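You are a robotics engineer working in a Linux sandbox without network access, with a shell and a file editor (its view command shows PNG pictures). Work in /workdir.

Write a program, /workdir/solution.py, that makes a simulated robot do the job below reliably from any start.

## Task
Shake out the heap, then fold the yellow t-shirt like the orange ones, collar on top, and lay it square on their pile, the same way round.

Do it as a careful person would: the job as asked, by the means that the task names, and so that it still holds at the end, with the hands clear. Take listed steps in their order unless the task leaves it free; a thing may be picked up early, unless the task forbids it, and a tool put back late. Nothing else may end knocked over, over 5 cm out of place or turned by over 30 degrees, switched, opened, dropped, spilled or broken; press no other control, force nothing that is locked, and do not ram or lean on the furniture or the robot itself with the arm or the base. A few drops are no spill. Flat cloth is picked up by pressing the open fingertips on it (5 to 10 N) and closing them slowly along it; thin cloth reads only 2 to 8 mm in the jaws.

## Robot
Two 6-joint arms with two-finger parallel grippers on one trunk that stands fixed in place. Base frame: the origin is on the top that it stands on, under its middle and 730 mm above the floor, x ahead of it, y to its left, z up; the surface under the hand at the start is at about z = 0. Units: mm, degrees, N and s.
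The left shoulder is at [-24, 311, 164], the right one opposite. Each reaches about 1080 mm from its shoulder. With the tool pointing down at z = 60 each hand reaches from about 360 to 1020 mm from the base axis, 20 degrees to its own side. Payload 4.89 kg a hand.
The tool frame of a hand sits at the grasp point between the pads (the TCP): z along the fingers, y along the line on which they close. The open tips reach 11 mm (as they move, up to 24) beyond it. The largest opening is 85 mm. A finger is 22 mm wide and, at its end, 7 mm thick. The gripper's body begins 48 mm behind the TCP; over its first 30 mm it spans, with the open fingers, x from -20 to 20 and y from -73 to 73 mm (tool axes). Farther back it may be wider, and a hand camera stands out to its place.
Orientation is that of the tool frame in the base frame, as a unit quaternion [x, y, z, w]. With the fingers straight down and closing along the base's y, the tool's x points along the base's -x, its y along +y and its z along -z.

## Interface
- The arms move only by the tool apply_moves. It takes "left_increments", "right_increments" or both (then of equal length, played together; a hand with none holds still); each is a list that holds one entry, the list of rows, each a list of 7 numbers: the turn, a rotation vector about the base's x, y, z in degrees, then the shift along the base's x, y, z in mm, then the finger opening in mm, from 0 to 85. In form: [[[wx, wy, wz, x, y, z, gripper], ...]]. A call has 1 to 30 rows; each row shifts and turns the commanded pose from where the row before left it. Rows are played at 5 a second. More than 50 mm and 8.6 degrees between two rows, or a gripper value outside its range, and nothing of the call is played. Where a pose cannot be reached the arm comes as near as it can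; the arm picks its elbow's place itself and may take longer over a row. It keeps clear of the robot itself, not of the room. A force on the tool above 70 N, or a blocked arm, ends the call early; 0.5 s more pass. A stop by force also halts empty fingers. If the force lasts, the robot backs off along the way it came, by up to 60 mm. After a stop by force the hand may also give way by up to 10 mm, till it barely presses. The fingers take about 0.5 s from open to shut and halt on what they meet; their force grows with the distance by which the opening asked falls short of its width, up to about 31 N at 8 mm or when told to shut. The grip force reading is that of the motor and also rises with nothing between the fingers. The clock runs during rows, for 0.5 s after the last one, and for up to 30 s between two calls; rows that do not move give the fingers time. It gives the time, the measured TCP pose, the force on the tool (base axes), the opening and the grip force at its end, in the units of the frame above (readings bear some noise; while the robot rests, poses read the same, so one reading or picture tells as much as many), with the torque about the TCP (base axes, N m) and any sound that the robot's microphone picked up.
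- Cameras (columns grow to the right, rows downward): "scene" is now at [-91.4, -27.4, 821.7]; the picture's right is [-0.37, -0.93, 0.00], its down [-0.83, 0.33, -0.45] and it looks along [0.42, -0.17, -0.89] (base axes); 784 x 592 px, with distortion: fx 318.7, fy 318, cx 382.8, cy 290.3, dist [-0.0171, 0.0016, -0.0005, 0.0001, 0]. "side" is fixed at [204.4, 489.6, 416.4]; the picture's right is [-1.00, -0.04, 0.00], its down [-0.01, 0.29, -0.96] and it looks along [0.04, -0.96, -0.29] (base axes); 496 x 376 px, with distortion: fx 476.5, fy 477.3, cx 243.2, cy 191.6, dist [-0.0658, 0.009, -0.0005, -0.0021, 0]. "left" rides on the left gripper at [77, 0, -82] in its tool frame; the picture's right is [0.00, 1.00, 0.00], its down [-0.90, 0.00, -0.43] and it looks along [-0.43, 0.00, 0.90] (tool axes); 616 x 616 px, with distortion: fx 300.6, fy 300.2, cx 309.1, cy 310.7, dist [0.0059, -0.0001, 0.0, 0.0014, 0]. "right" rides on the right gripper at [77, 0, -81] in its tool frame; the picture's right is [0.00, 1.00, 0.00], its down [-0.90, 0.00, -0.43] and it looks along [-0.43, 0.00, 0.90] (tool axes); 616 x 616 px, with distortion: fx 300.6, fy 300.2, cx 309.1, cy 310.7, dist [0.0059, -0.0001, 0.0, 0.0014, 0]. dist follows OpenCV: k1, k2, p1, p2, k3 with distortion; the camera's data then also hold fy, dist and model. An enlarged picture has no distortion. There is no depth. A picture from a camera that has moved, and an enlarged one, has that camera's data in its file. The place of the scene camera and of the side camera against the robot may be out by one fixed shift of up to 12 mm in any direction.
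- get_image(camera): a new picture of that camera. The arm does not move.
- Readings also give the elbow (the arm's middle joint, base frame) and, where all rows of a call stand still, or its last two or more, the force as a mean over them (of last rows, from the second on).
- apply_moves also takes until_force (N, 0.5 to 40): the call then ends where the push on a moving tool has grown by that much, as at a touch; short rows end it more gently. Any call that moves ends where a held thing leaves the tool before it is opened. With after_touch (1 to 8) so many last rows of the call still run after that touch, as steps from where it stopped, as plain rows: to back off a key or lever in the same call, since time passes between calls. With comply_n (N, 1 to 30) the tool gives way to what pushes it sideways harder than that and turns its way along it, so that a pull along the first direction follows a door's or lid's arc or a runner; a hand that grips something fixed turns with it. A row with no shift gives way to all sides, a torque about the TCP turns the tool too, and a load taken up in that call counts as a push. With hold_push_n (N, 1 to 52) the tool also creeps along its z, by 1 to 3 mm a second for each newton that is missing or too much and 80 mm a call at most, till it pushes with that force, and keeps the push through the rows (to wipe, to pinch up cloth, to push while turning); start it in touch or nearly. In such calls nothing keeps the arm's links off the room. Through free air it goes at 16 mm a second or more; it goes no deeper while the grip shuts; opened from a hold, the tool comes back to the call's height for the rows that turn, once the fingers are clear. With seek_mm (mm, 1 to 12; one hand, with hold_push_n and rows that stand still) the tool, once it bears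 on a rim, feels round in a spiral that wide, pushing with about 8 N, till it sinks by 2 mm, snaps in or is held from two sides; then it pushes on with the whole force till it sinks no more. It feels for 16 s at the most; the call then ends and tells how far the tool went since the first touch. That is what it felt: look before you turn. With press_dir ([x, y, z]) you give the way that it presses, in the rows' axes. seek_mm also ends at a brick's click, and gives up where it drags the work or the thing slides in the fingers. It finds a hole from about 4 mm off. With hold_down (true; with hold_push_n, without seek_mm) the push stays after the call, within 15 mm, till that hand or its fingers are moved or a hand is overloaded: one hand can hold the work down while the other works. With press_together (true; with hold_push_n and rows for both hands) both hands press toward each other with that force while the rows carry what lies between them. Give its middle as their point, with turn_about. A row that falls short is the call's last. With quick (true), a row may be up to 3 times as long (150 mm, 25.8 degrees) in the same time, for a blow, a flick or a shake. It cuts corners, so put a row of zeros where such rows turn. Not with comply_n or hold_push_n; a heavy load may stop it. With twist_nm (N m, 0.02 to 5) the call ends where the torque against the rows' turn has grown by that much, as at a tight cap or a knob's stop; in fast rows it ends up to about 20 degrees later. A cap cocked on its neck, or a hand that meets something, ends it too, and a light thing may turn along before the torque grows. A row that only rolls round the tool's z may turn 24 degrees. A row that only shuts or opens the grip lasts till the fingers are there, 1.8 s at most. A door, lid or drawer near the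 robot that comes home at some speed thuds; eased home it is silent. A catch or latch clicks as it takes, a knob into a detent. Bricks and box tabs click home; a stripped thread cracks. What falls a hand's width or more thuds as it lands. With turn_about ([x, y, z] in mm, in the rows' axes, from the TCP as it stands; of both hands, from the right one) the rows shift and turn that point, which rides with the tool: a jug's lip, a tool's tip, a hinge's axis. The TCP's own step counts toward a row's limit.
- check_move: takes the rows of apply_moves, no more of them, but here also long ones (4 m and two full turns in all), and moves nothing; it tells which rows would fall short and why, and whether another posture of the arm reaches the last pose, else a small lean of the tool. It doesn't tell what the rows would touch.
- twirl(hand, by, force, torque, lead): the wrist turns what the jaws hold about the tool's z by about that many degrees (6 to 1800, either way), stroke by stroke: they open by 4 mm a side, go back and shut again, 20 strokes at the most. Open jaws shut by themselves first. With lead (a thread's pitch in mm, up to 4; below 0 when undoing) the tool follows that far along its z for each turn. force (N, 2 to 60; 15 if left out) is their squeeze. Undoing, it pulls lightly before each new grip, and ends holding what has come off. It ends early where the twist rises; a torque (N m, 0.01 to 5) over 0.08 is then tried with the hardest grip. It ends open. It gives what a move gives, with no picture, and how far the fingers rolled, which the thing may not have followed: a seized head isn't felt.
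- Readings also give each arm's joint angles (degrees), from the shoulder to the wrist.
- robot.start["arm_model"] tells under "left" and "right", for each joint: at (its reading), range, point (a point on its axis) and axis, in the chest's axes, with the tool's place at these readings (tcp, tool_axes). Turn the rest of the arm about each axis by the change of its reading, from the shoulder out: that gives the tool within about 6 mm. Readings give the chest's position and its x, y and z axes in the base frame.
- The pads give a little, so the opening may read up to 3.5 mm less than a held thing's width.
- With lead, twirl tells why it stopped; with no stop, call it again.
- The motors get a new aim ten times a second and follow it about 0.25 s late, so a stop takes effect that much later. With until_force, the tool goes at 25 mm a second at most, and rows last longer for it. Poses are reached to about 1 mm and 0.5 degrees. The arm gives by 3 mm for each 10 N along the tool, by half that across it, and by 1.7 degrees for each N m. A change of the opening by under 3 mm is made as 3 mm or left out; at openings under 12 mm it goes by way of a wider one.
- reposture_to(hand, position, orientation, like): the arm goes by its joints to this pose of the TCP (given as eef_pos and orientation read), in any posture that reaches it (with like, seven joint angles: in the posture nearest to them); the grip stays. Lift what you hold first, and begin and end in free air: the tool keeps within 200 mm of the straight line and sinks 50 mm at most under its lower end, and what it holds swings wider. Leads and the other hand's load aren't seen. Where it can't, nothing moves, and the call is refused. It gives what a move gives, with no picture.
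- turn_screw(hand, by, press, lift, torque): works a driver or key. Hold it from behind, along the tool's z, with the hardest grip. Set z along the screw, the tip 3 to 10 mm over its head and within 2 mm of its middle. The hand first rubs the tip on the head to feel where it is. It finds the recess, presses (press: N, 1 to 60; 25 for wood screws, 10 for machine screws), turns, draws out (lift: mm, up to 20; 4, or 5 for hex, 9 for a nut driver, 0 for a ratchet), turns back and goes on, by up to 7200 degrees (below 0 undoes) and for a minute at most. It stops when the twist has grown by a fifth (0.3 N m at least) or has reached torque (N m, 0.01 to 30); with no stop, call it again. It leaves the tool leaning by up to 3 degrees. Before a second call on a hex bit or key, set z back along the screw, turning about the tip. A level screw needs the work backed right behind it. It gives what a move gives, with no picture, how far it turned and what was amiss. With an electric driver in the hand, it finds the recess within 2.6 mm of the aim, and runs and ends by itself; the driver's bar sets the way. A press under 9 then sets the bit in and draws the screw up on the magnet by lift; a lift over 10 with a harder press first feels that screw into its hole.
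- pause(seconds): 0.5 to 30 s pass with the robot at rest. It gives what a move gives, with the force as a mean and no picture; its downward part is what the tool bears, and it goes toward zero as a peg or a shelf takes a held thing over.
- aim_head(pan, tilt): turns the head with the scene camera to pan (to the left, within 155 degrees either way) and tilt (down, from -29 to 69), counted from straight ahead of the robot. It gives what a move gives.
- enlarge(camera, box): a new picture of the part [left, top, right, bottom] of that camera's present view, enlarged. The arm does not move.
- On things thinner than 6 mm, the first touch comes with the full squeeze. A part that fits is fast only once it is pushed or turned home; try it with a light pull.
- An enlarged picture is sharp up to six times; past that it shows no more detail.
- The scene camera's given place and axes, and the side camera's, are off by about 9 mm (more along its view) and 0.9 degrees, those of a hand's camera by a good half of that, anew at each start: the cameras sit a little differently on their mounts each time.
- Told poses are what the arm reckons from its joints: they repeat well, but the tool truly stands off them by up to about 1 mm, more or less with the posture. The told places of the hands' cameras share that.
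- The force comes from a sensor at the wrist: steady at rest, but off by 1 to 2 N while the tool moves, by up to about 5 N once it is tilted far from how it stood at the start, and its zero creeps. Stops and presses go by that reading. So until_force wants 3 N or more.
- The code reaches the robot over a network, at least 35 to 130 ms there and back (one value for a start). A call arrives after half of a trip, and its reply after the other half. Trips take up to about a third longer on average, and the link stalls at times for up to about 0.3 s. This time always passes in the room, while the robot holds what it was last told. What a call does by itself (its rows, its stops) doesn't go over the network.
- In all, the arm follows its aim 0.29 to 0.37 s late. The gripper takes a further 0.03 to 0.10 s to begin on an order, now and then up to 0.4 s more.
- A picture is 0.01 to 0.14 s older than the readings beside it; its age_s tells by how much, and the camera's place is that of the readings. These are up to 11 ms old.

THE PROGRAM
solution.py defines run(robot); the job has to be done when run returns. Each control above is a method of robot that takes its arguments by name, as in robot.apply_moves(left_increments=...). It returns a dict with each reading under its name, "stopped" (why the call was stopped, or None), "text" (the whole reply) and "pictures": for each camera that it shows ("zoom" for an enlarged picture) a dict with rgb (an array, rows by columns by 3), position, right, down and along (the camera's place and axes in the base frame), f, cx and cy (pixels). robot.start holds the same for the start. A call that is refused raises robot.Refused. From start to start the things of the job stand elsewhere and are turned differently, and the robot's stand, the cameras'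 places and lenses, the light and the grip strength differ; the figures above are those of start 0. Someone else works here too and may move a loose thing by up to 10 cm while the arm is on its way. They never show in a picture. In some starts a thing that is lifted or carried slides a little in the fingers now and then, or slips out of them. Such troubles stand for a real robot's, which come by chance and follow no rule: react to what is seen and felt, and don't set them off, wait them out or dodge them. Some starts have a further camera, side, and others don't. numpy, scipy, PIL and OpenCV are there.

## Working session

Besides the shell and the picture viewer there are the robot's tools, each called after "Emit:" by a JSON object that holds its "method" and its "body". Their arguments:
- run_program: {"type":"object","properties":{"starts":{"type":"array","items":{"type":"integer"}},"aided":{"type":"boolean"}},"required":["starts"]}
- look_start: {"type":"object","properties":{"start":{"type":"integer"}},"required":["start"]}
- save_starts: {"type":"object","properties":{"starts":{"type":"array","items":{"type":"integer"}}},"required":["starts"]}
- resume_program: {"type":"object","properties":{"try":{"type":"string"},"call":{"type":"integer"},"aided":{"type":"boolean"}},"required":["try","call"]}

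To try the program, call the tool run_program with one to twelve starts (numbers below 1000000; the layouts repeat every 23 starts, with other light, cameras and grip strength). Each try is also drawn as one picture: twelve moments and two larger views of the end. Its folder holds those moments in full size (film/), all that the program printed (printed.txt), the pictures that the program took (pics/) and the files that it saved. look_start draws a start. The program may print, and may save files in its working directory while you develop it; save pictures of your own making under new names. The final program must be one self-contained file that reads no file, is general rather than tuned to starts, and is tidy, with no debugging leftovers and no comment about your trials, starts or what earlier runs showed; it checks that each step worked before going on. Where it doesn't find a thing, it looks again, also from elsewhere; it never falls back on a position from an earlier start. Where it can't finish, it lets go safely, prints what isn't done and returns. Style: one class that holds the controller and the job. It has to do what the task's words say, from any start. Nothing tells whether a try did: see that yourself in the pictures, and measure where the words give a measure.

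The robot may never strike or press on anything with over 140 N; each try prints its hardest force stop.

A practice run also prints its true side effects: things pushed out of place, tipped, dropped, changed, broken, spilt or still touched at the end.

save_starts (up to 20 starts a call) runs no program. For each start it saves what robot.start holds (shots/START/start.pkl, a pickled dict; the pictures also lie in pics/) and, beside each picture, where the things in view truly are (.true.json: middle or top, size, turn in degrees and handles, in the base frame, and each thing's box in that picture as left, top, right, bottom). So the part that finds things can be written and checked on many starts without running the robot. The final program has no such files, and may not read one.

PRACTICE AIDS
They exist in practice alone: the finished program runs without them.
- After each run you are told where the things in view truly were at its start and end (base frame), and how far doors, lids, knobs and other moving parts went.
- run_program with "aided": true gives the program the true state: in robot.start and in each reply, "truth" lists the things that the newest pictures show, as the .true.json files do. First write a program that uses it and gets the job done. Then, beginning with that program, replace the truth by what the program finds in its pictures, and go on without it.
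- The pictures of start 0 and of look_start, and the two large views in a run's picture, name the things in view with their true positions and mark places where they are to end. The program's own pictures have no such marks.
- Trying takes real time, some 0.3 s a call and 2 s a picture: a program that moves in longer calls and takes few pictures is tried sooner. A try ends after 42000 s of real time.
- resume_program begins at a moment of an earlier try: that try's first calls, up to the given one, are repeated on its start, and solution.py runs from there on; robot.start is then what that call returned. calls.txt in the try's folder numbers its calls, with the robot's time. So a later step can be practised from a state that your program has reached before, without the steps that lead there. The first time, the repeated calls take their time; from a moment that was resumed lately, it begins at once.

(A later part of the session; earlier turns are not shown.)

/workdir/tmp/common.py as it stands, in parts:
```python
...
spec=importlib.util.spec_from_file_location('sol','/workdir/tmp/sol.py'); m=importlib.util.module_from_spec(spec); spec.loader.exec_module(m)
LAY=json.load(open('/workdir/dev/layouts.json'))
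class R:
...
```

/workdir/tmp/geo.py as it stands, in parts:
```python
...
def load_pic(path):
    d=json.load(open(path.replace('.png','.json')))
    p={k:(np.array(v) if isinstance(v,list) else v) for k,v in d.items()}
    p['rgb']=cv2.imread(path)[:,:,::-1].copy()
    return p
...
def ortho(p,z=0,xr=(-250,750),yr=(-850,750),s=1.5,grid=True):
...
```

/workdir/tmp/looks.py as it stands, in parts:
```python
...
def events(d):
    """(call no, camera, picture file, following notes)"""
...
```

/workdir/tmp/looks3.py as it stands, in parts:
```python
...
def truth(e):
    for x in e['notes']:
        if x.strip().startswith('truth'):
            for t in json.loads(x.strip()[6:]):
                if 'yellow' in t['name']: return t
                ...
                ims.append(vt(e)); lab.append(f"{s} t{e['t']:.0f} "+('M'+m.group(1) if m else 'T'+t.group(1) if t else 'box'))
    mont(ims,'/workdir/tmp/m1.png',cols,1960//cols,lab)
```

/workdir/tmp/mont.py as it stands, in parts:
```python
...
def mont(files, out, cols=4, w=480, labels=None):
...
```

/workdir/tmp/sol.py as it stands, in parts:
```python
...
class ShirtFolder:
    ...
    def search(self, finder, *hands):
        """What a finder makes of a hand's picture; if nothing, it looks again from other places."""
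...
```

```bash
cd /workdir; cat dev/e2.py dev/e3.py | head -120; head -c 1500 runs/017_start0/calls.txt; cat runs/004_start*/printed.txt | head -60 | cut -c1-260
```

```text
def ext(g): return 11+(math.sqrt(57.15**2-(g/2-5)**2)-43.1)*13/14
def run(robot):
    s=R(robot); sid=start_id(robot.start); print('START',sid,'wall',time.time())
    # opening, press depth, close rows, yaw, quick lift, shake
    V={0:(60,1,3,0,0,0),5:(40,1,3,0,1,0),6:(40,-1,1,0,1,1),9:(60,1,3,0,1,2),10:(30,2,3,0,1,0),12:(40,1,3,90,1,1),14:(50,-3,2,0,1,2),15:(85,1,4,0,1,0),
       2:(40,1,3,0,1,1),3:(60,1,3,0,1,2),7:(40,1,2,90,1,0),8:(30,1,1,0,1,1)}
    g,depth,nc,yaw,quick,shake=V[sid]
    Y=[t for t in robot.start['truth'] if 'yellow' in t['name']][0]
    c=np.array(Y['centre'],float); p=np.array(Y['own_corners'][2],float); u=(c-p)[:2]; u/=np.linalg.norm(u); p[:2]+=12*u
    s.call('aim_head',pan=-20,tilt=62)
    s.path([{'left':([330,120,430],down(0)),'right':([420,-400,430],down(0))}])
    s.pic('left'); s.pic('right'); s.pic('scene')
    s.path([{'left':([400,330,430],down(0)),'right':([p[0],p[1],200],down(yaw),g)}])
    s.pic('right')
    print('wall',time.time())
    s.path([{'right':([p[0],p[1],45],None)},{'right':([p[0],p[1],ext(g)-depth],None),'n':2}])
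    way=[{'right':([p[0],p[1],ext(g*(1-(i+1)/nc))-depth+0.3*(i+1)],None,g*(1-(i+1)/nc))} for i in range(nc)]+[{'right':([p[0],p[1],24-depth+0.3*(nc+2)],None,0)}]
    s.path(way)
    way=[{'right':([300,-200,300],None),'step':100 if quick else 45},{'right':([400,-400,670],down(0)),'step':100 if quick else 45,'turn':24 if quick else 8}]
    if shake==1: way+=[{'right':([400,-400,670-d],None),'step':150} for d in (0,120,120,0,0,120,120,0,0)]
    if shake==2: way+=[{'right':([400,-400+d,650],None),'step':150} for d in (0,120,120,0,0,120,120,0,0)]
    s.path(way,quick=bool(quick))
    s.call('aim_head',pan=-35,tilt=45)
    s.pic('scene'); s.truth(); s.pic('right'); s.pic('side')
    s.path([{'right':([400,-400,600],None)},{'right':([480,60,80],None)}])
    s.pic('scene'); s.truth(); s.pic('left')
    print('wall',time.time())

class Exp(Logged):
    def pic(self,c): return self.call('get_image',camera=c)['pictures'][c]
    def hd(self,out): return [heading(out)+90,heading(out)][::1 if self.sid in(0,5,6,2,3,22) else -1]
    def press_and_shut(self,hands,**k):
        try: super().press_and_shut(hands,**k)
        except Trouble as e:
            self.log('PRESS',str(e))
            if 'refused' not in str(e) or len(hands)<2: raise
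            for h in hands: super().press_and_shut([h],**k)
    def job(self):
        self.sid=sid=start_id(self.robot.start); self.log('START',sid)
        P=self.state['pictures']
        self.find_walls([P['left'],P['right']]); W,WY=self.wall_x,self.wall_y
        self.call('aim_head',pan=-30,tilt=52)
        self.move(left=[stop((W-320,WY+830),430,0,(0,0),speed=600)],right=[stop((W-270,WY+400),430,0,(0,0),speed=600)])
        l,r=self.photograph('left'),self.photograph('right')
        self.find_other_heap(l)
        try:
            pile=self.find_pile(l,42.); self.obstacles['pile']=(pile[0],150.,47.); self.log('pile',*pile)
        except Trouble as e: self.log(str(e))
        mask=self.shirt_mask(self.colours(r,40.)); mid=self.map_xy[mask].mean(0); self.log('heap',mid)
        park=stop((W-320,WY+1030),430,0,(0,0),speed=600)
        zg={0:60,5:40,6:75,9:60,10:25,12:50,2:60,3:40,7:75,8:25,22:60,13:60}.get(sid,60)
        self.move(left=[park],right=[stop(mid,170,grip=45,speed=600),stop(z=zg,speed=350),stop(grip=0,rows=2)])
        self.check_hold('right')
        lane=W-135; end=WY+140
        for k in range(3):
            top=480 if k==0 else 620
            y0=end+top-60
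            route=[stop(((self.pose('right')[0]+lane)/2,self.pose('right')[1]),250,speed=500),stop((lane-20,y0),top+20,speed=550)]
            if k==0: route+=[stop(z=top+20+d,speed=700) for d in (0,-110,-110,0,0,-110,-110,0,0)]
            if k==1:
                self.move(right=route); self.pic('scene'); route=[]
            route+=[stop((lane,y0-40),top-110,speed=400),stop((lane,end+70),70,speed=450),stop((lane,end),30,speed=350)]
            self.move(right=route,left=[stop(lean=(0,0))]*(len(route)-2)+[stop((W-230,end+470),400,0,speed=600)])
            self.check_hold('right')
            mask=self.shirt_mask(self.colours(self.photograph('left'),8.))
            here=self.pose('right')[:2]
            edge=self.outline(mask); far=edge[np.linalg.norm(edge-here,axis=1).argmax()]
            tip,out=self.tip_of(mask,far-here); length=np.linalg.norm(tip-here)
            self.log('tip',tip,out,'length',length)
            place=(tip-18*out,self.hd(out))
            if k>=1 and length>490 or k==2: break
            self.move(right=[stop(grip=40,lean=self.pose("right")[4:6])])
            self.pinch({'right':place},others={'left':[stop(lean=(0,0)),park]})
        self.pinch({'left':place})
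        self.spread(+1,end,W-110,380)
        self.move(left=[stop(grip=50),stop(z=130,speed=500),stop((W-250,WY+500),430,0,(0,0),85,speed=600)])
        mask=self.shirt_mask(self.colours(self.photograph('left'),8.)); self.pic('scene')
        y=self.truth(); C=np.array(y['own_corners']); here=self.pose('right')[:2]
        tip,out=self.tip_of(mask,(-1,0)); self.log('apex',tip,out)
        s=min((2,3),key=lambda i:C[i][0])
        tip,out=self.tip_of(mask,C[s][:2]-self.map_xy[mask].mean(0),C[s][:2],15); self.log('sleeve',tip,out)
        self.pinch({'left':(tip-18*out,self.hd(out))})
        held=int(np.linalg.norm(C[:,:2]-here,axis=1).argmin()); self.log('right holds',held)
        self.spread(-1,end+20,W-440,520,width=330 if held<2 else 420)
        self.both_look()
        for k in range(1):
            y=self.truth(); C=np.array(y['own_corners'])
            if held<2: pair=sorted((min((0,1),key=lambda i:-C[i][0]),min((2,3),key=lambda i:-C[i][0])),key=lambda i:C[i][1])
            else: pair=sorted((0,1),key=lambda i:C[i][1])
            places={}
            for h,i in zip(('right','left'),pair):
                tip,out=self.tip_of(self.mask,C[i][:2]-self.map_xy[self.mask].mean(0),C[i][:2],10)
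                if np.linalg.norm(tip-C[i][:2])>30: tip=C[i][:2]
                places[h]=(tip-18*out,self.hd(out)); self.log(h,i,tip,out)
            self.pinch(places)
            self.spread(-1,end+20 if held<2 else end+90,W-450,520,width=np.linalg.norm(C[pair[0]]-C[pair[1]])-50)
            self.both_look()
    def both_look(self):
        W,WY=self.wall_x,self.wall_y
        self.move(left=[stop(grip=45),stop(z=130,speed=500),stop((W-230,WY+560),450,0,(0,0),85,speed=600)],
                  right=[stop(grip=45),stop(z=130,speed=500),stop((W-250,WY+170),450,0,(0,0),85,speed=600)])
        self.photograph('right'); self.pic('scene')
        self.mask=self.shirt_mask(self.colours(self.photograph('left'),5.))
    def spread(self,way,y_right,x_end,top,width=None):
        L,R=self.pose('left'),self.pose('right')
        if width is None: width=np.linalg.norm(L[:2]-R[:2])-25
        x0=self.wall_x-(390 if way>0 else 130)
        xm=self.wall_x-230
        self.move(left=[stop(z=110,speed=400),stop((xm,y_right+width),top,speed=500)],right=[stop(z=110,speed=400),stop((xm,y_right),top,speed=500)])
        self.check_hold(*HANDS)
        rows=np.zeros((12,7)); rows[:,4]=5
        self.play({'left':rows,'right':rows*[1,1,1,1,-1,1,1]},until_force=4.)
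        L,R=self.pose('left'),self.pose('right'); width=L[1]-R[1]-6; self.log('taut',width)
        self.pic('scene')
        path=[(xm,top-90,700),(xm,top-90,700),(xm,top,700),(xm,top,700)]
        if way>0: path+=[(x0,top,350),(x0,top,350),(x0,top-60,300),(x_end-50,70,350),(x_end,25,300)]
        else: path+=[(self.wall_x-60,top,350),(self.wall_x-60,top,350),(self.wall_x-70,top-100,300),(x_end+50,80,350),(x_end,25,300)]
        self.move(left=[stop((x,y_right+width),z,speed=v) for x,z,v in path],right=[stop((x,y_right),z,speed=v) for x,z,v in path])
        self.check_hold(*HANDS)

1 1.4 s aim_head
2 3.5 s apply_moves
3 3.6 s get_image
4 3.7 s get_image
5 6.8 s apply_moves
6 6.9 s get_image
7 9.5 s apply_moves
8 9.6 s get_image
9 11.1 s apply_moves
10 11.1 s get_image
11 13.8 s apply_moves
12 13.9 s get_image
13 15.8 s apply_moves
14 15.9 s get_image
15 18.0 s apply_moves
16 21.9 s apply_moves
17 30.1 s apply_moves
18 31.9 s apply_moves
19 31.9 s get_image
20 33.9 s apply_moves
21 36.1 s apply_moves
22 44.0 s apply_moves
23 51.5 s apply_moves
24 51.6 s get_image
25 53.7 s apply_moves
26 56.1 s apply_moves
27 63.9 s apply_moves
28 71.1 s apply_moves
29 71.2 s get_image
30 72.9 s apply_moves
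31 81.1 s apply_moves
32 82.8 s apply_moves
33 86.5 s apply_moves
34 91.4 s apply_moves
35 94.2 s apply_moves
36 94.3 s get_image
37 96.3 s apply_moves
38 104.5 s apply_moves
39 106.4 s apply_moves
40 106.5 s get_image
41 106.6 s get_image
42 109.4 s apply_moves
43 113.2 s apply_moves
44 116.7 s apply_moves
45 116.7 s get_image
46 118.7 s apply_moves
47 122.0 s apply_moves
48 129.6 s apply_moves
49 129.7 s get_image
50 132.6 s apply_moves
51 134.5 s apply_moves
52 142.1 s apply_moves
53 149.0 s apply_moves
54 149.1 s get_image
55 151.1 s apply_moves
56 153.7 s apply_moves
57 157.4 s apply_moves
58 164.4 s apply_moves
59 164.5 s get_image
60 166.5 s apply_moves
61 169.2 s apply_moves
62 176.7 s apply_moves
63 184.0 s apply_moves
64 184.1 s get_image
65 186.1 s apply_moves
66 189.0 s apply_moves
67 192.5 s apply_moves
68 199.5 s apply_moves
69 199.6 s get_image
70 201.6[{'name': 'yellow t-shirt', 'centre': [283.0, -137.0, 35.0], 'corners': [[183.0, -109.0, 6.0], [218.0, -234.0, 10.0], [368.0, -175.0, 10.0], [351.0, -28.0, 4.0]], 'top_z': 128.0, 'own_corners': [[288.0, -56.0, 2.0], [306.0, -132.0, 1.0], [185.0, -153.0, 1.0], 
[aim_head {'pan': 0, 'tilt': 60} real 2.7]
clock: 1.4
left_eef_pos: [388.5, -2.1, 356.3]
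left_orientation: [0.0, 1.0, 0.0, 0.0]
left_force: [0.0, 0.0, -0.3]
left_moment: [0.0, -0.01, -0.01]
left_finger_gap: 85.1
left_grasp_force: 0.0
left_joint angles: [37.6, 3.5, 0.0, 85.1, 88.5, 90.0, 37.6]
left_elbow: [76.2, 399.1, 588.1]
right_eef_pos: [381.0, -411.5, 331.1]
right_orientation: [0.0, 1.0, 0.001, -0.001]
right_force: [0.2, -0.2, -0.5]
right_moment: [0.03, 0.03, -0.01]
right_finger_gap: 85.1
right_grasp_force: 0.0
right_joint angles: [-23.2, -27.9, 0.0, 113.0, 85.0, 90.0, -23.2]
right_elbow: [-119.9, -334.9, 540.1]
chest position: [-0.1, 0.1, 164.0]
chest axes: [[1.0, 0.0, 0.0], [0.0, 1.0, 0.0], [0.0, 0.0, 1.0]]
head pan, tilt: [-0.1, 60.0]
[apply_moves real 4.5 clock 3.5] stop=None pics=[]
     left [329.7, 130.1, 200.2] F [0.1, 0.8, -0.3] gap 85.1 0.1 q [27.3, -12.9, 0.0, 123.3, 110.4, 89.9, 27.3]
     right [282.3, -136.8, 230.1] F [0.1, -0.1, -0.1] gap 85.1 0.0 q [30.2, -20.1, 0.0, 123.5, 103.2, 90.2, 30.1]
clock: 3.5
left_eef_pos: [329.7, 130.1, 200.2]
left_orientation: [0.0, 1.0, -0.001, 0.0]
left_force: [0.1, 0.8, -0.3]
left_moment: [-0.1, 0.01, 0.0]
left_finger_gap: 85.1
left_grasp_force: 0.1
left_joint angles: [27.3, -12.9, 0.0, 123.3, 110.4, 89.9, 27.3]
left_elbow: [-28.0, 457.2, 578.0]
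right_eef_pos: [282.3, -136.8, 230.1]
right_orientation: [-0.001, 1.0, -0.003, 0.0]
right_force: [0.1, -0.1, -0.1]
right_moment: [0.02, 0.02, 0.03]
right_finger_gap: 85.1
right_grasp_force: 0.0
right_joint angles: [30.2, -20.1, 0.0, 123.5, 103.2, 90.2, 30.1]
right_elbow: [-70.0, -488.0, 563.0]
left joints allow a turn about the tool's z of: [200.0, -140.0]
right joints allow a turn about the tool's z of: [140.0, -200.0]
chest position: [-0.1, 0.1, 164.0]
chest axes: [[1.0, 0.0001, 0.0], [-0.0001, 1.0, 0.0], [0.0, 0.0, 1.0]]
head pan, tilt: [-0.1, 60.0]
[get_image {'camera': 'left'} real 1.4]
[get_image {'camera': 'scene'} real 1.4]
[apply_moves real 6.1 clock 5.6] stop=None pics=[]
     left [399.7, 330.1, 329.8] F [0.1, 0.6, 0.3] gap 85.1 0.0 q [-7.7, -23.2, 0.0, 110.7, 87.5, 89.8, -7.7]
     right [282.8, -137.0, 230.3] F [0.2, -0.2, 0.0] gap 85.1 0.1 q [29.9, -20.3, 0.0, 123.6, 103.3, 90.0, 29.9]
[apply_moves real 14.5 clock 7.1] stop=None pics=[]
     left [399.7, 330.0, 329.8] F [-0.1, 0.8, 0.2] gap 85.1 0.1 q [-7.6, -23.1, 0.0, 110.7, 87.6, 90.0, -7.5]
     right [282.7, -137.5, 70.3] F [0.2, -0.1, -0.1] gap 85.1 0.3 q [29.9, -6.2, 0.0, 140.6, 134.3, 90.0, 29.8]
[get_image {'camera': 'right'} real 3.0]
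[apply_moves real 85.6 clock 10.3] stop=None pics=[]
     left [399.7, 329.9, 329.7] F [-0.1, 0.6, 0.3] gap 85.1 0.0 q [-7.6, -23.1, 0.0, 110.6, 87.5, 90.0, -7.5]
     right [282.6, -137.6, 70.3] F [-0.1, -0.4, 0.9] gap 14.5 28.7 q [29.9, -6.2, 0.0, 140.6, 134.3, 90.1, 30.0]
[apply_moves real 91.2 clock 13.8] stop=None pics=[]
```

```bash
cd /workdir; for d in runs/01[34]_start*; do echo $d; grep -A12 "^pinch" $d/log.txt | cut -c1-110 | tail -7; done; for d in runs/005_start*; do echo "$d: "; grep -A2 "apply_moves" $d/printed.txt $d/log.txt 2>/dev/null| grep -v " left " | sed -n '7,14p' | sed 's/.*txt.//' | cut -c1-130 | grep -v '^--' | tr -s ' ' | sed 's/ q \[.*//' | tr '\n' ' '; echo; done
```

```text
runs/013_start10
      right [492, -250, 6, 163, -9, 3] F [-0.5, -1.1, 7.9] gap 11.6
#6 t=155.2 real=57 apply_moves [2] {}  left joints allow a turn about the tool's z of: [230.0, -110.0] | right
      left [394, -248, 7, -1, 20, 0] F [1.0, 0.1, 7.2] gap 6.8
      right [492, -249, 6, 163, -9, 3] F [-0.7, 0.4, 7.8] gap 4.1
#7 t=157.0 real=51 apply_moves [5] {}  left joints allow a turn about the tool's z of: [230.0, -110.0] | right
      left [392, -247, 233, -1, 33, 0] F [0.6, -0.8, -0.9] gap 6.5
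      right [491, -249, 235, 163, -13, 0] F [-1.2, 0.3, -0.5] gap 4.1
runs/014_start10
      right [496, -249, 6, 162, -9, 3] F [-1.3, 0.3, 8.8] gap 11.9
#6 t=160.4 real=160 apply_moves [2] {}  left joints allow a turn about the tool's z of: [230.0, -110.0] | righ
      left [391, -248, 7, -1, 20, 0] F [1.3, 0.8, 9.1] gap 6.8
      right [496, -249, 6, 162, -9, 3] F [-0.6, 1.8, 11.0] gap 7.3
#7 t=162.1 real=40 apply_moves [5] {}  left joints allow a turn about the tool's z of: [230.0, -110.0] | right
      left [388, -247, 221, -1, 28, 0] F [0.5, -0.5, -1.0] gap 6.5
      right [496, -249, 224, 163, -8, 0] F [-1.3, 0.5, -0.1] gap 6.8
runs/005_start0: 
[apply_moves real 23.5 clock 8.4] stop=None pics=[]  right [197.1, -149.8, 21.2] F [-0.9, 1.1, 12.8] gap 61.1 4.1 [apply_moves real 146.8 clock 10.9] stop=None pics=[]  right [197.6, -150.5, 27.2] F [2.5, 1.5, 10.8] gap 8.2 19.1 [apply_moves real 213.8 clock 15.1] stop=None pics=[]  right [398.9, -401.9, 663.9] F [0.5, 0.2, -1.0] gap 7.9 18.7 [apply_moves real 242.7 clock 21.1] stop=None pics=[] 
runs/005_start10: 
[apply_moves real 28.0 clock 8.2] stop=None pics=[]  right [198.0, -149.7, 27.9] F [-3.3, -1.5, 16.8] gap 31.3 2.3 [apply_moves real 63.6 clock 9.4] stop=stopped in row 2 (right hand): the force on the tool passed its limit at 127 N (the reading  right [197.8, -149.6, 29.5] F [-1.9, -1.2, 10.7] gap 10.5 1.3 [apply_moves real 128.5 clock 11.7] stop=None pics=[]  right [401.3, -399.4, 668.9] F [-1.1, 0.1, -0.4] gap 5.1 26.9 
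runs/005_start12: 
[apply_moves real 47.3 clock 9.7] stop=None pics=[]  right [199.8, -151.1, 27.9] F [3.9, -1.9, 17.5] gap 42.0 5.1 [apply_moves real 170.8 clock 12.0] stop=None pics=[]  right [195.8, -149.5, 29.9] F [-7.2, -2.1, 43.2] gap 4.8 7.6 [apply_moves real 195.8 clock 16.5] stop=None pics=[]  right [398.7, -401.5, 657.4] F [0.1, 0.0, -1.2] gap 3.2 24.6 [apply_moves real 174.1 clock 22.5] stop=None pics=[] 
runs/005_start14: 
[apply_moves real 25.6 clock 9.6] stop=None pics=[]  right [196.8, -151.4, 25.1] F [-0.3, -1.0, 4.0] gap 50.0 0.1 [apply_moves real 119.5 clock 11.8] stop=None pics=[]  right [197.4, -150.5, 28.4] F [0.4, 1.1, 4.3] gap 7.6 29.1 [apply_moves real 237.3 clock 15.9] stop=None pics=[]  right [399.5, -400.7, 648.5] F [0.1, -0.7, -1.7] gap 7.6 28.8 [apply_moves real 230.6 clock 22.0] stop=None pics=[] 
runs/005_start15: 
[apply_moves real 35.6 clock 8.4] stop=None pics=[]  right [198.0, -149.9, 13.2] F [-1.7, 0.4, 10.1] gap 86.4 3.3 [apply_moves real 183.1 clock 11.5] stop=None pics=[]  right [197.2, -151.1, 27.2] F [-8.3, -4.6, 36.8] gap 7.5 33.9 [apply_moves real 191.4 clock 14.7] stop=None pics=[]  right [398.6, -400.3, 664.5] F [-0.2, -0.3, -0.5] gap 7.5 34.1 [apply_moves real 267.1 clock 21.4] stop=None pics=[] 
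runs/005_start2: 
[apply_moves real 57.2 clock 8.9] stop=None pics=[]  right [350.0, -103.9, 25.7] F [-1.2, -1.9, 12.5] gap 41.1 1.8 [apply_moves real 161.8 clock 11.2] stop=None pics=[]  right [349.8, -103.7, 26.9] F [-13.5, -6.8, 56.1] gap 6.4 26.9 [apply_moves real 231.0 clock 15.8] stop=None pics=[]  right [398.6, -400.5, 663.8] F [0.0, 0.1, -0.8] gap 5.9 26.7 [apply_moves real 209.9 clock 21.8] stop=None pics=[] 
runs/005_start3: 
[apply_moves real 30.4 clock 8.0] stop=None pics=[]  right [350.4, -104.1, 21.7] F [-2.1, -1.4, 11.3] gap 61.2 3.9 [apply_moves real 152.8 clock 10.5] stop=None pics=[]  right [349.3, -103.9, 28.0] F [0.7, 0.2, 7.3] gap 7.5 25.2 [apply_moves real 241.9 clock 14.6] stop=None pics=[]  right [399.9, -399.7, 642.7] F [0.0, 0.5, -1.0] gap 7.5 25.0 [apply_moves real 217.1 clock 20.2] stop=None pics=[] 
runs/005_start5: 
[apply_moves real 26.5 clock 8.8] stop=None pics=[]  right [196.9, -150.6, 26.2] F [-3.3, -1.8, 21.1] gap 41.1 2.2 [apply_moves real 95.4 clock 10.5] stop=stopped in row 3 (right hand): the force on the tool passed its limit at 114 N (the readin  right [197.7, -149.7, 29.1] F [0.3, -0.2, 4.0] gap 8.0 15.1 [apply_moves real 132.8 clock 13.1] stop=None pics=[]  right [400.9, -399.5, 668.9] F [0.0, 0.0, -1.3] gap 8.0 14.7 
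runs/005_start6: 
[apply_moves real 34.2 clock 7.5] stop=None pics=[]  right [197.1, -151.2, 26.1] F [0.4, -1.7, 8.5] gap 40.6 1.2 [apply_moves real 67.9 clock 8.6] stop=None pics=[]  right [198.3, -150.0, 27.8] F [0.3, -0.8, 15.4] gap 8.2 21.6 [apply_moves real 223.0 clock 13.4] stop=None pics=[]  right [399.4, -401.9, 664.9] F [0.9, -0.8, -0.9] gap 7.4 21.2 [apply_moves real 212.1 clock 19.2] stop=None pics=[] 
runs/005_start7: 
[apply_moves real 102.3 clock 10.1] stop=None pics=[]  right [349.2, -103.3, 28.3] F [-2.2, -0.7, 21.0] gap 40.9 4.1 [apply_moves real 139.5 clock 12.0] stop=stopped in row 2 (right hand): the force on the tool passed its limit at 98 N (the readin  right [350.7, -103.1, 30.5] F [-1.1, -1.3, 13.0] gap 3.1 5.3 [apply_moves real 112.6 clock 14.4] stop=None pics=[]  right [400.3, -400.1, 668.7] F [-0.3, -0.2, -1.2] gap 3.1 5.2 
runs/005_start8: 
[apply_moves real 39.4 clock 8.2] stop=None pics=[]  right [349.6, -103.3, 27.9] F [-2.0, -1.4, 12.4] gap 30.4 1.8 [apply_moves real 79.3 clock 9.3] stop=None pics=[]  right [350.9, -103.6, 28.3] F [2.3, -1.3, 19.3] gap 6.0 15.0 [apply_moves real 232.8 clock 14.0] stop=None pics=[]  right [398.8, -400.8, 660.3] F [0.3, -0.2, -1.0] gap 4.0 33.2 [apply_moves real 217.6 clock 19.8] stop=None pics=[] 
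runs/005_start9: 
[apply_moves real 31.5 clock 8.4] stop=None pics=[]  right [197.4, -150.2, 21.2] F [-0.7, 1.6, 12.1] gap 61.9 4.2 [apply_moves real 152.6 clock 10.9] stop=None pics=[]  right [198.3, -150.0, 27.3] F [1.6, 3.3, 17.3] gap 8.3 16.7 [apply_moves real 224.7 clock 15.0] stop=None pics=[]  right [397.8, -401.8, 643.3] F [0.0, 0.5, -1.0] gap 8.1 16.1 [apply_moves real 202.4 clock 20.6] stop=None pics=[] 
```

```bash
cd /workdir/tmp; cat > ends.py <<'E'
from looks3 import *
ims=[];lab=[]
for d in sorted(glob.glob('/workdir/runs/017_start*')):
    s=d.split('start')[-1]; L=LAY=json.load(open('/workdir/dev/layouts.json'))[s]['wall']; hand=np.array([L[0]-138,L[1]+132])
    for e in events(d):
        n=' '.join(e['notes']); m=re.search(r'trailing (\[.*?\]) \[.*?\] (\d+)',n); t=truth(e)
        if not m or not t: continue
        C=np.array(t['own_corners']+[t['neck']]); D=np.linalg.norm(C[:,:2]-hand,axis=1)
        if D[:2].min()<90:
            k=2+D[2:4].argmax(); tip=eval(m.group(1))
            xr=(hand[0]-160,hand[0]+140); yr=(hand[1]+230,hand[1]+570); im=ortho(load_pic(e['file']),6,xr,yr,0.9,False); P=lambda p:(int((yr[1]-p[1])/.9),int((xr[1]-p[0])/.9))
            im=np.clip(im*1.35,0,255).astype(np.uint8)
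            for kk,p in zip('HHSSN',C): cv2.putText(im,kk+str(int(p[2])),(P(p)[0]-8,P(p)[1]+8),0,0.6,(255,255,255) if kk=='H' else (255,0,255) if kk=='S' else (0,255,0),2)
            cv2.circle(im,P(tip),6,(0,0,255),2); ims.append(im); lab.append(f"{s} t{e['t']:.0f} T{m.group(2)} S{D[k]:.0f} N{D[4]:.0f}")
mont(ims,'/workdir/tmp/m1.png',6,326,lab)
E
python3 ends.py
```

```text
(no output)
```

View /workdir/tmp/m1.png

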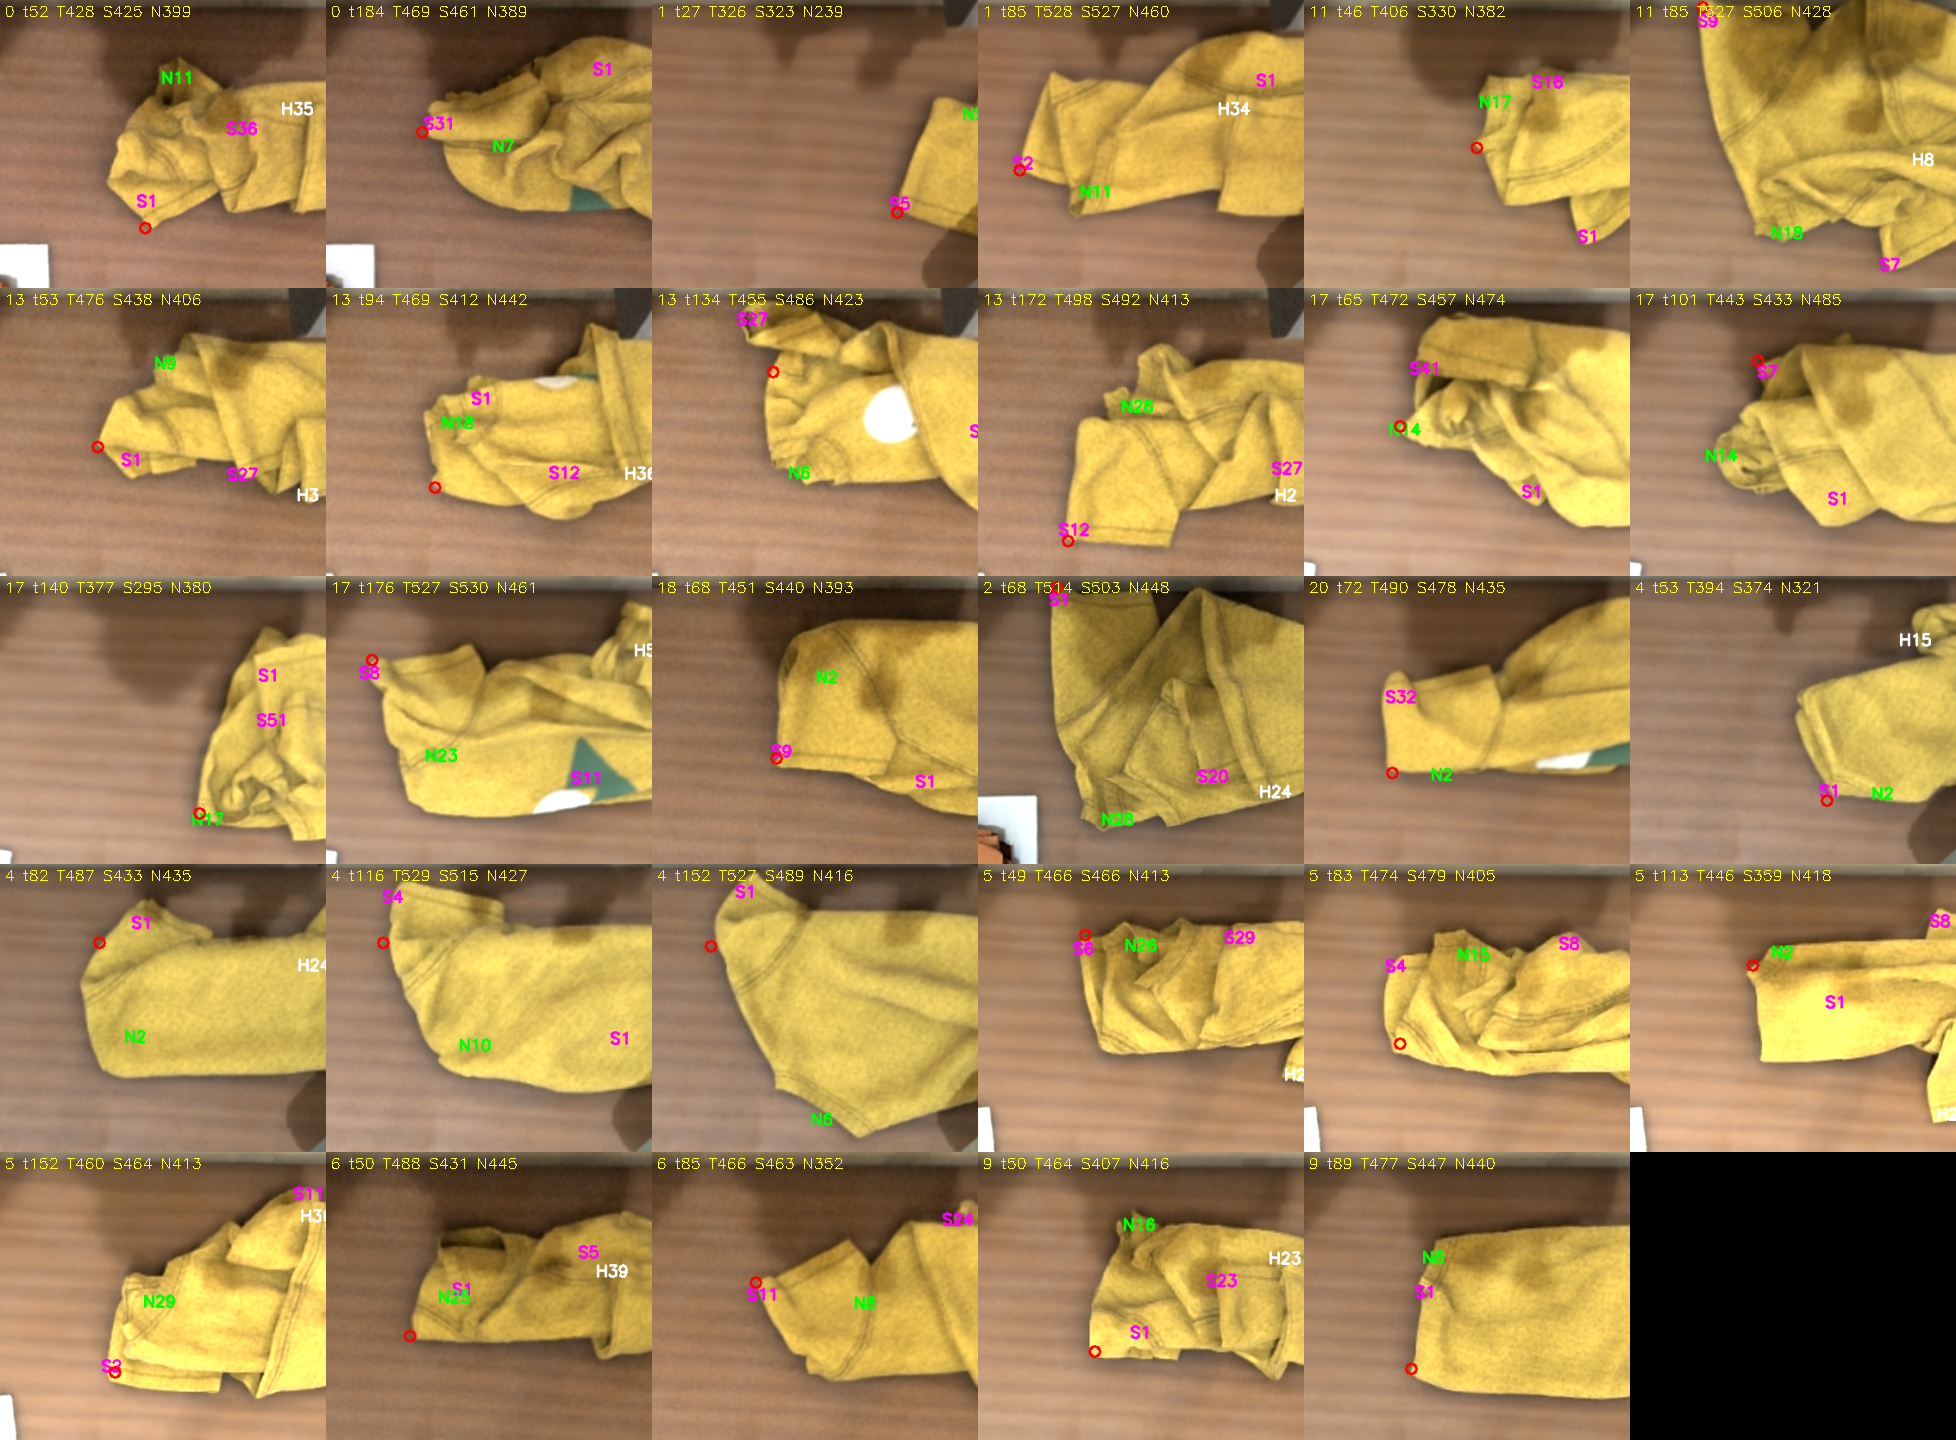

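```bash
cd /workdir; ls; ls dev tmp | head -150; wc -l dev/*.py
```

```text
__pycache__
dev
pics
runs
shots
solution.py
start0
tmp
dev:
build.py
ctl.py
ctl_014.py
ctl_017.py
e1.py
e2.py
e3.py
e4.py
e5.py
e6.py
e7.py
e8.py
e9.py
head.py
ids.py
job.py
job_010.py
job_014.py
job_017.py
job_old.py
layouts.json
lib0.py
log.py
m.sh
match.py
match_014.py
mock.py
runmock.py
survey.py

tmp:
a.txt
b.txt
chk.npz
chk.py
chk2.py
chk3.py
chk4.py
common.py
ends.py
fin.py
geo.py
holds.py
late.py
late2.py
lib.py
loc1.py
looks.py
looks2.py
looks3.py
m1.png
m2.png
mock0
mock1
mock13
mock2
mock22
mock4
mock5
mock7
mock9
mont.py
mv.py
o1.py
pile1.py
pile2.py
pile3.py
plan1.py
plan2.py
plan3.py
plans_late.json
side.py
sol.py
sol_new.py
st1.py
stages.py
t1.py
t2.py
tr1.py
v1.py
     3 dev/build.py
   393 dev/ctl.py
   395 dev/ctl_014.py
   393 dev/ctl_017.py
    14 dev/e1.py
    27 dev/e2.py
    99 dev/e3.py
    42 dev/e4.py
    16 dev/e5.py
    26 dev/e6.py
    25 dev/e7.py
    31 dev/e8.py
    10 dev/e9.py
    90 dev/head.py
     4 dev/ids.py
   418 dev/job.py
   324 dev/job_010.py
   331 dev/job_014.py
   418 dev/job_017.py
   372 dev/job_old.py
    47 dev/lib0.py
    48 dev/log.py
   102 dev/match.py
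    93 dev/match_014.py
   167 dev/mock.py
     8 dev/runmock.py
    67 dev/survey.py
  3963 total
```

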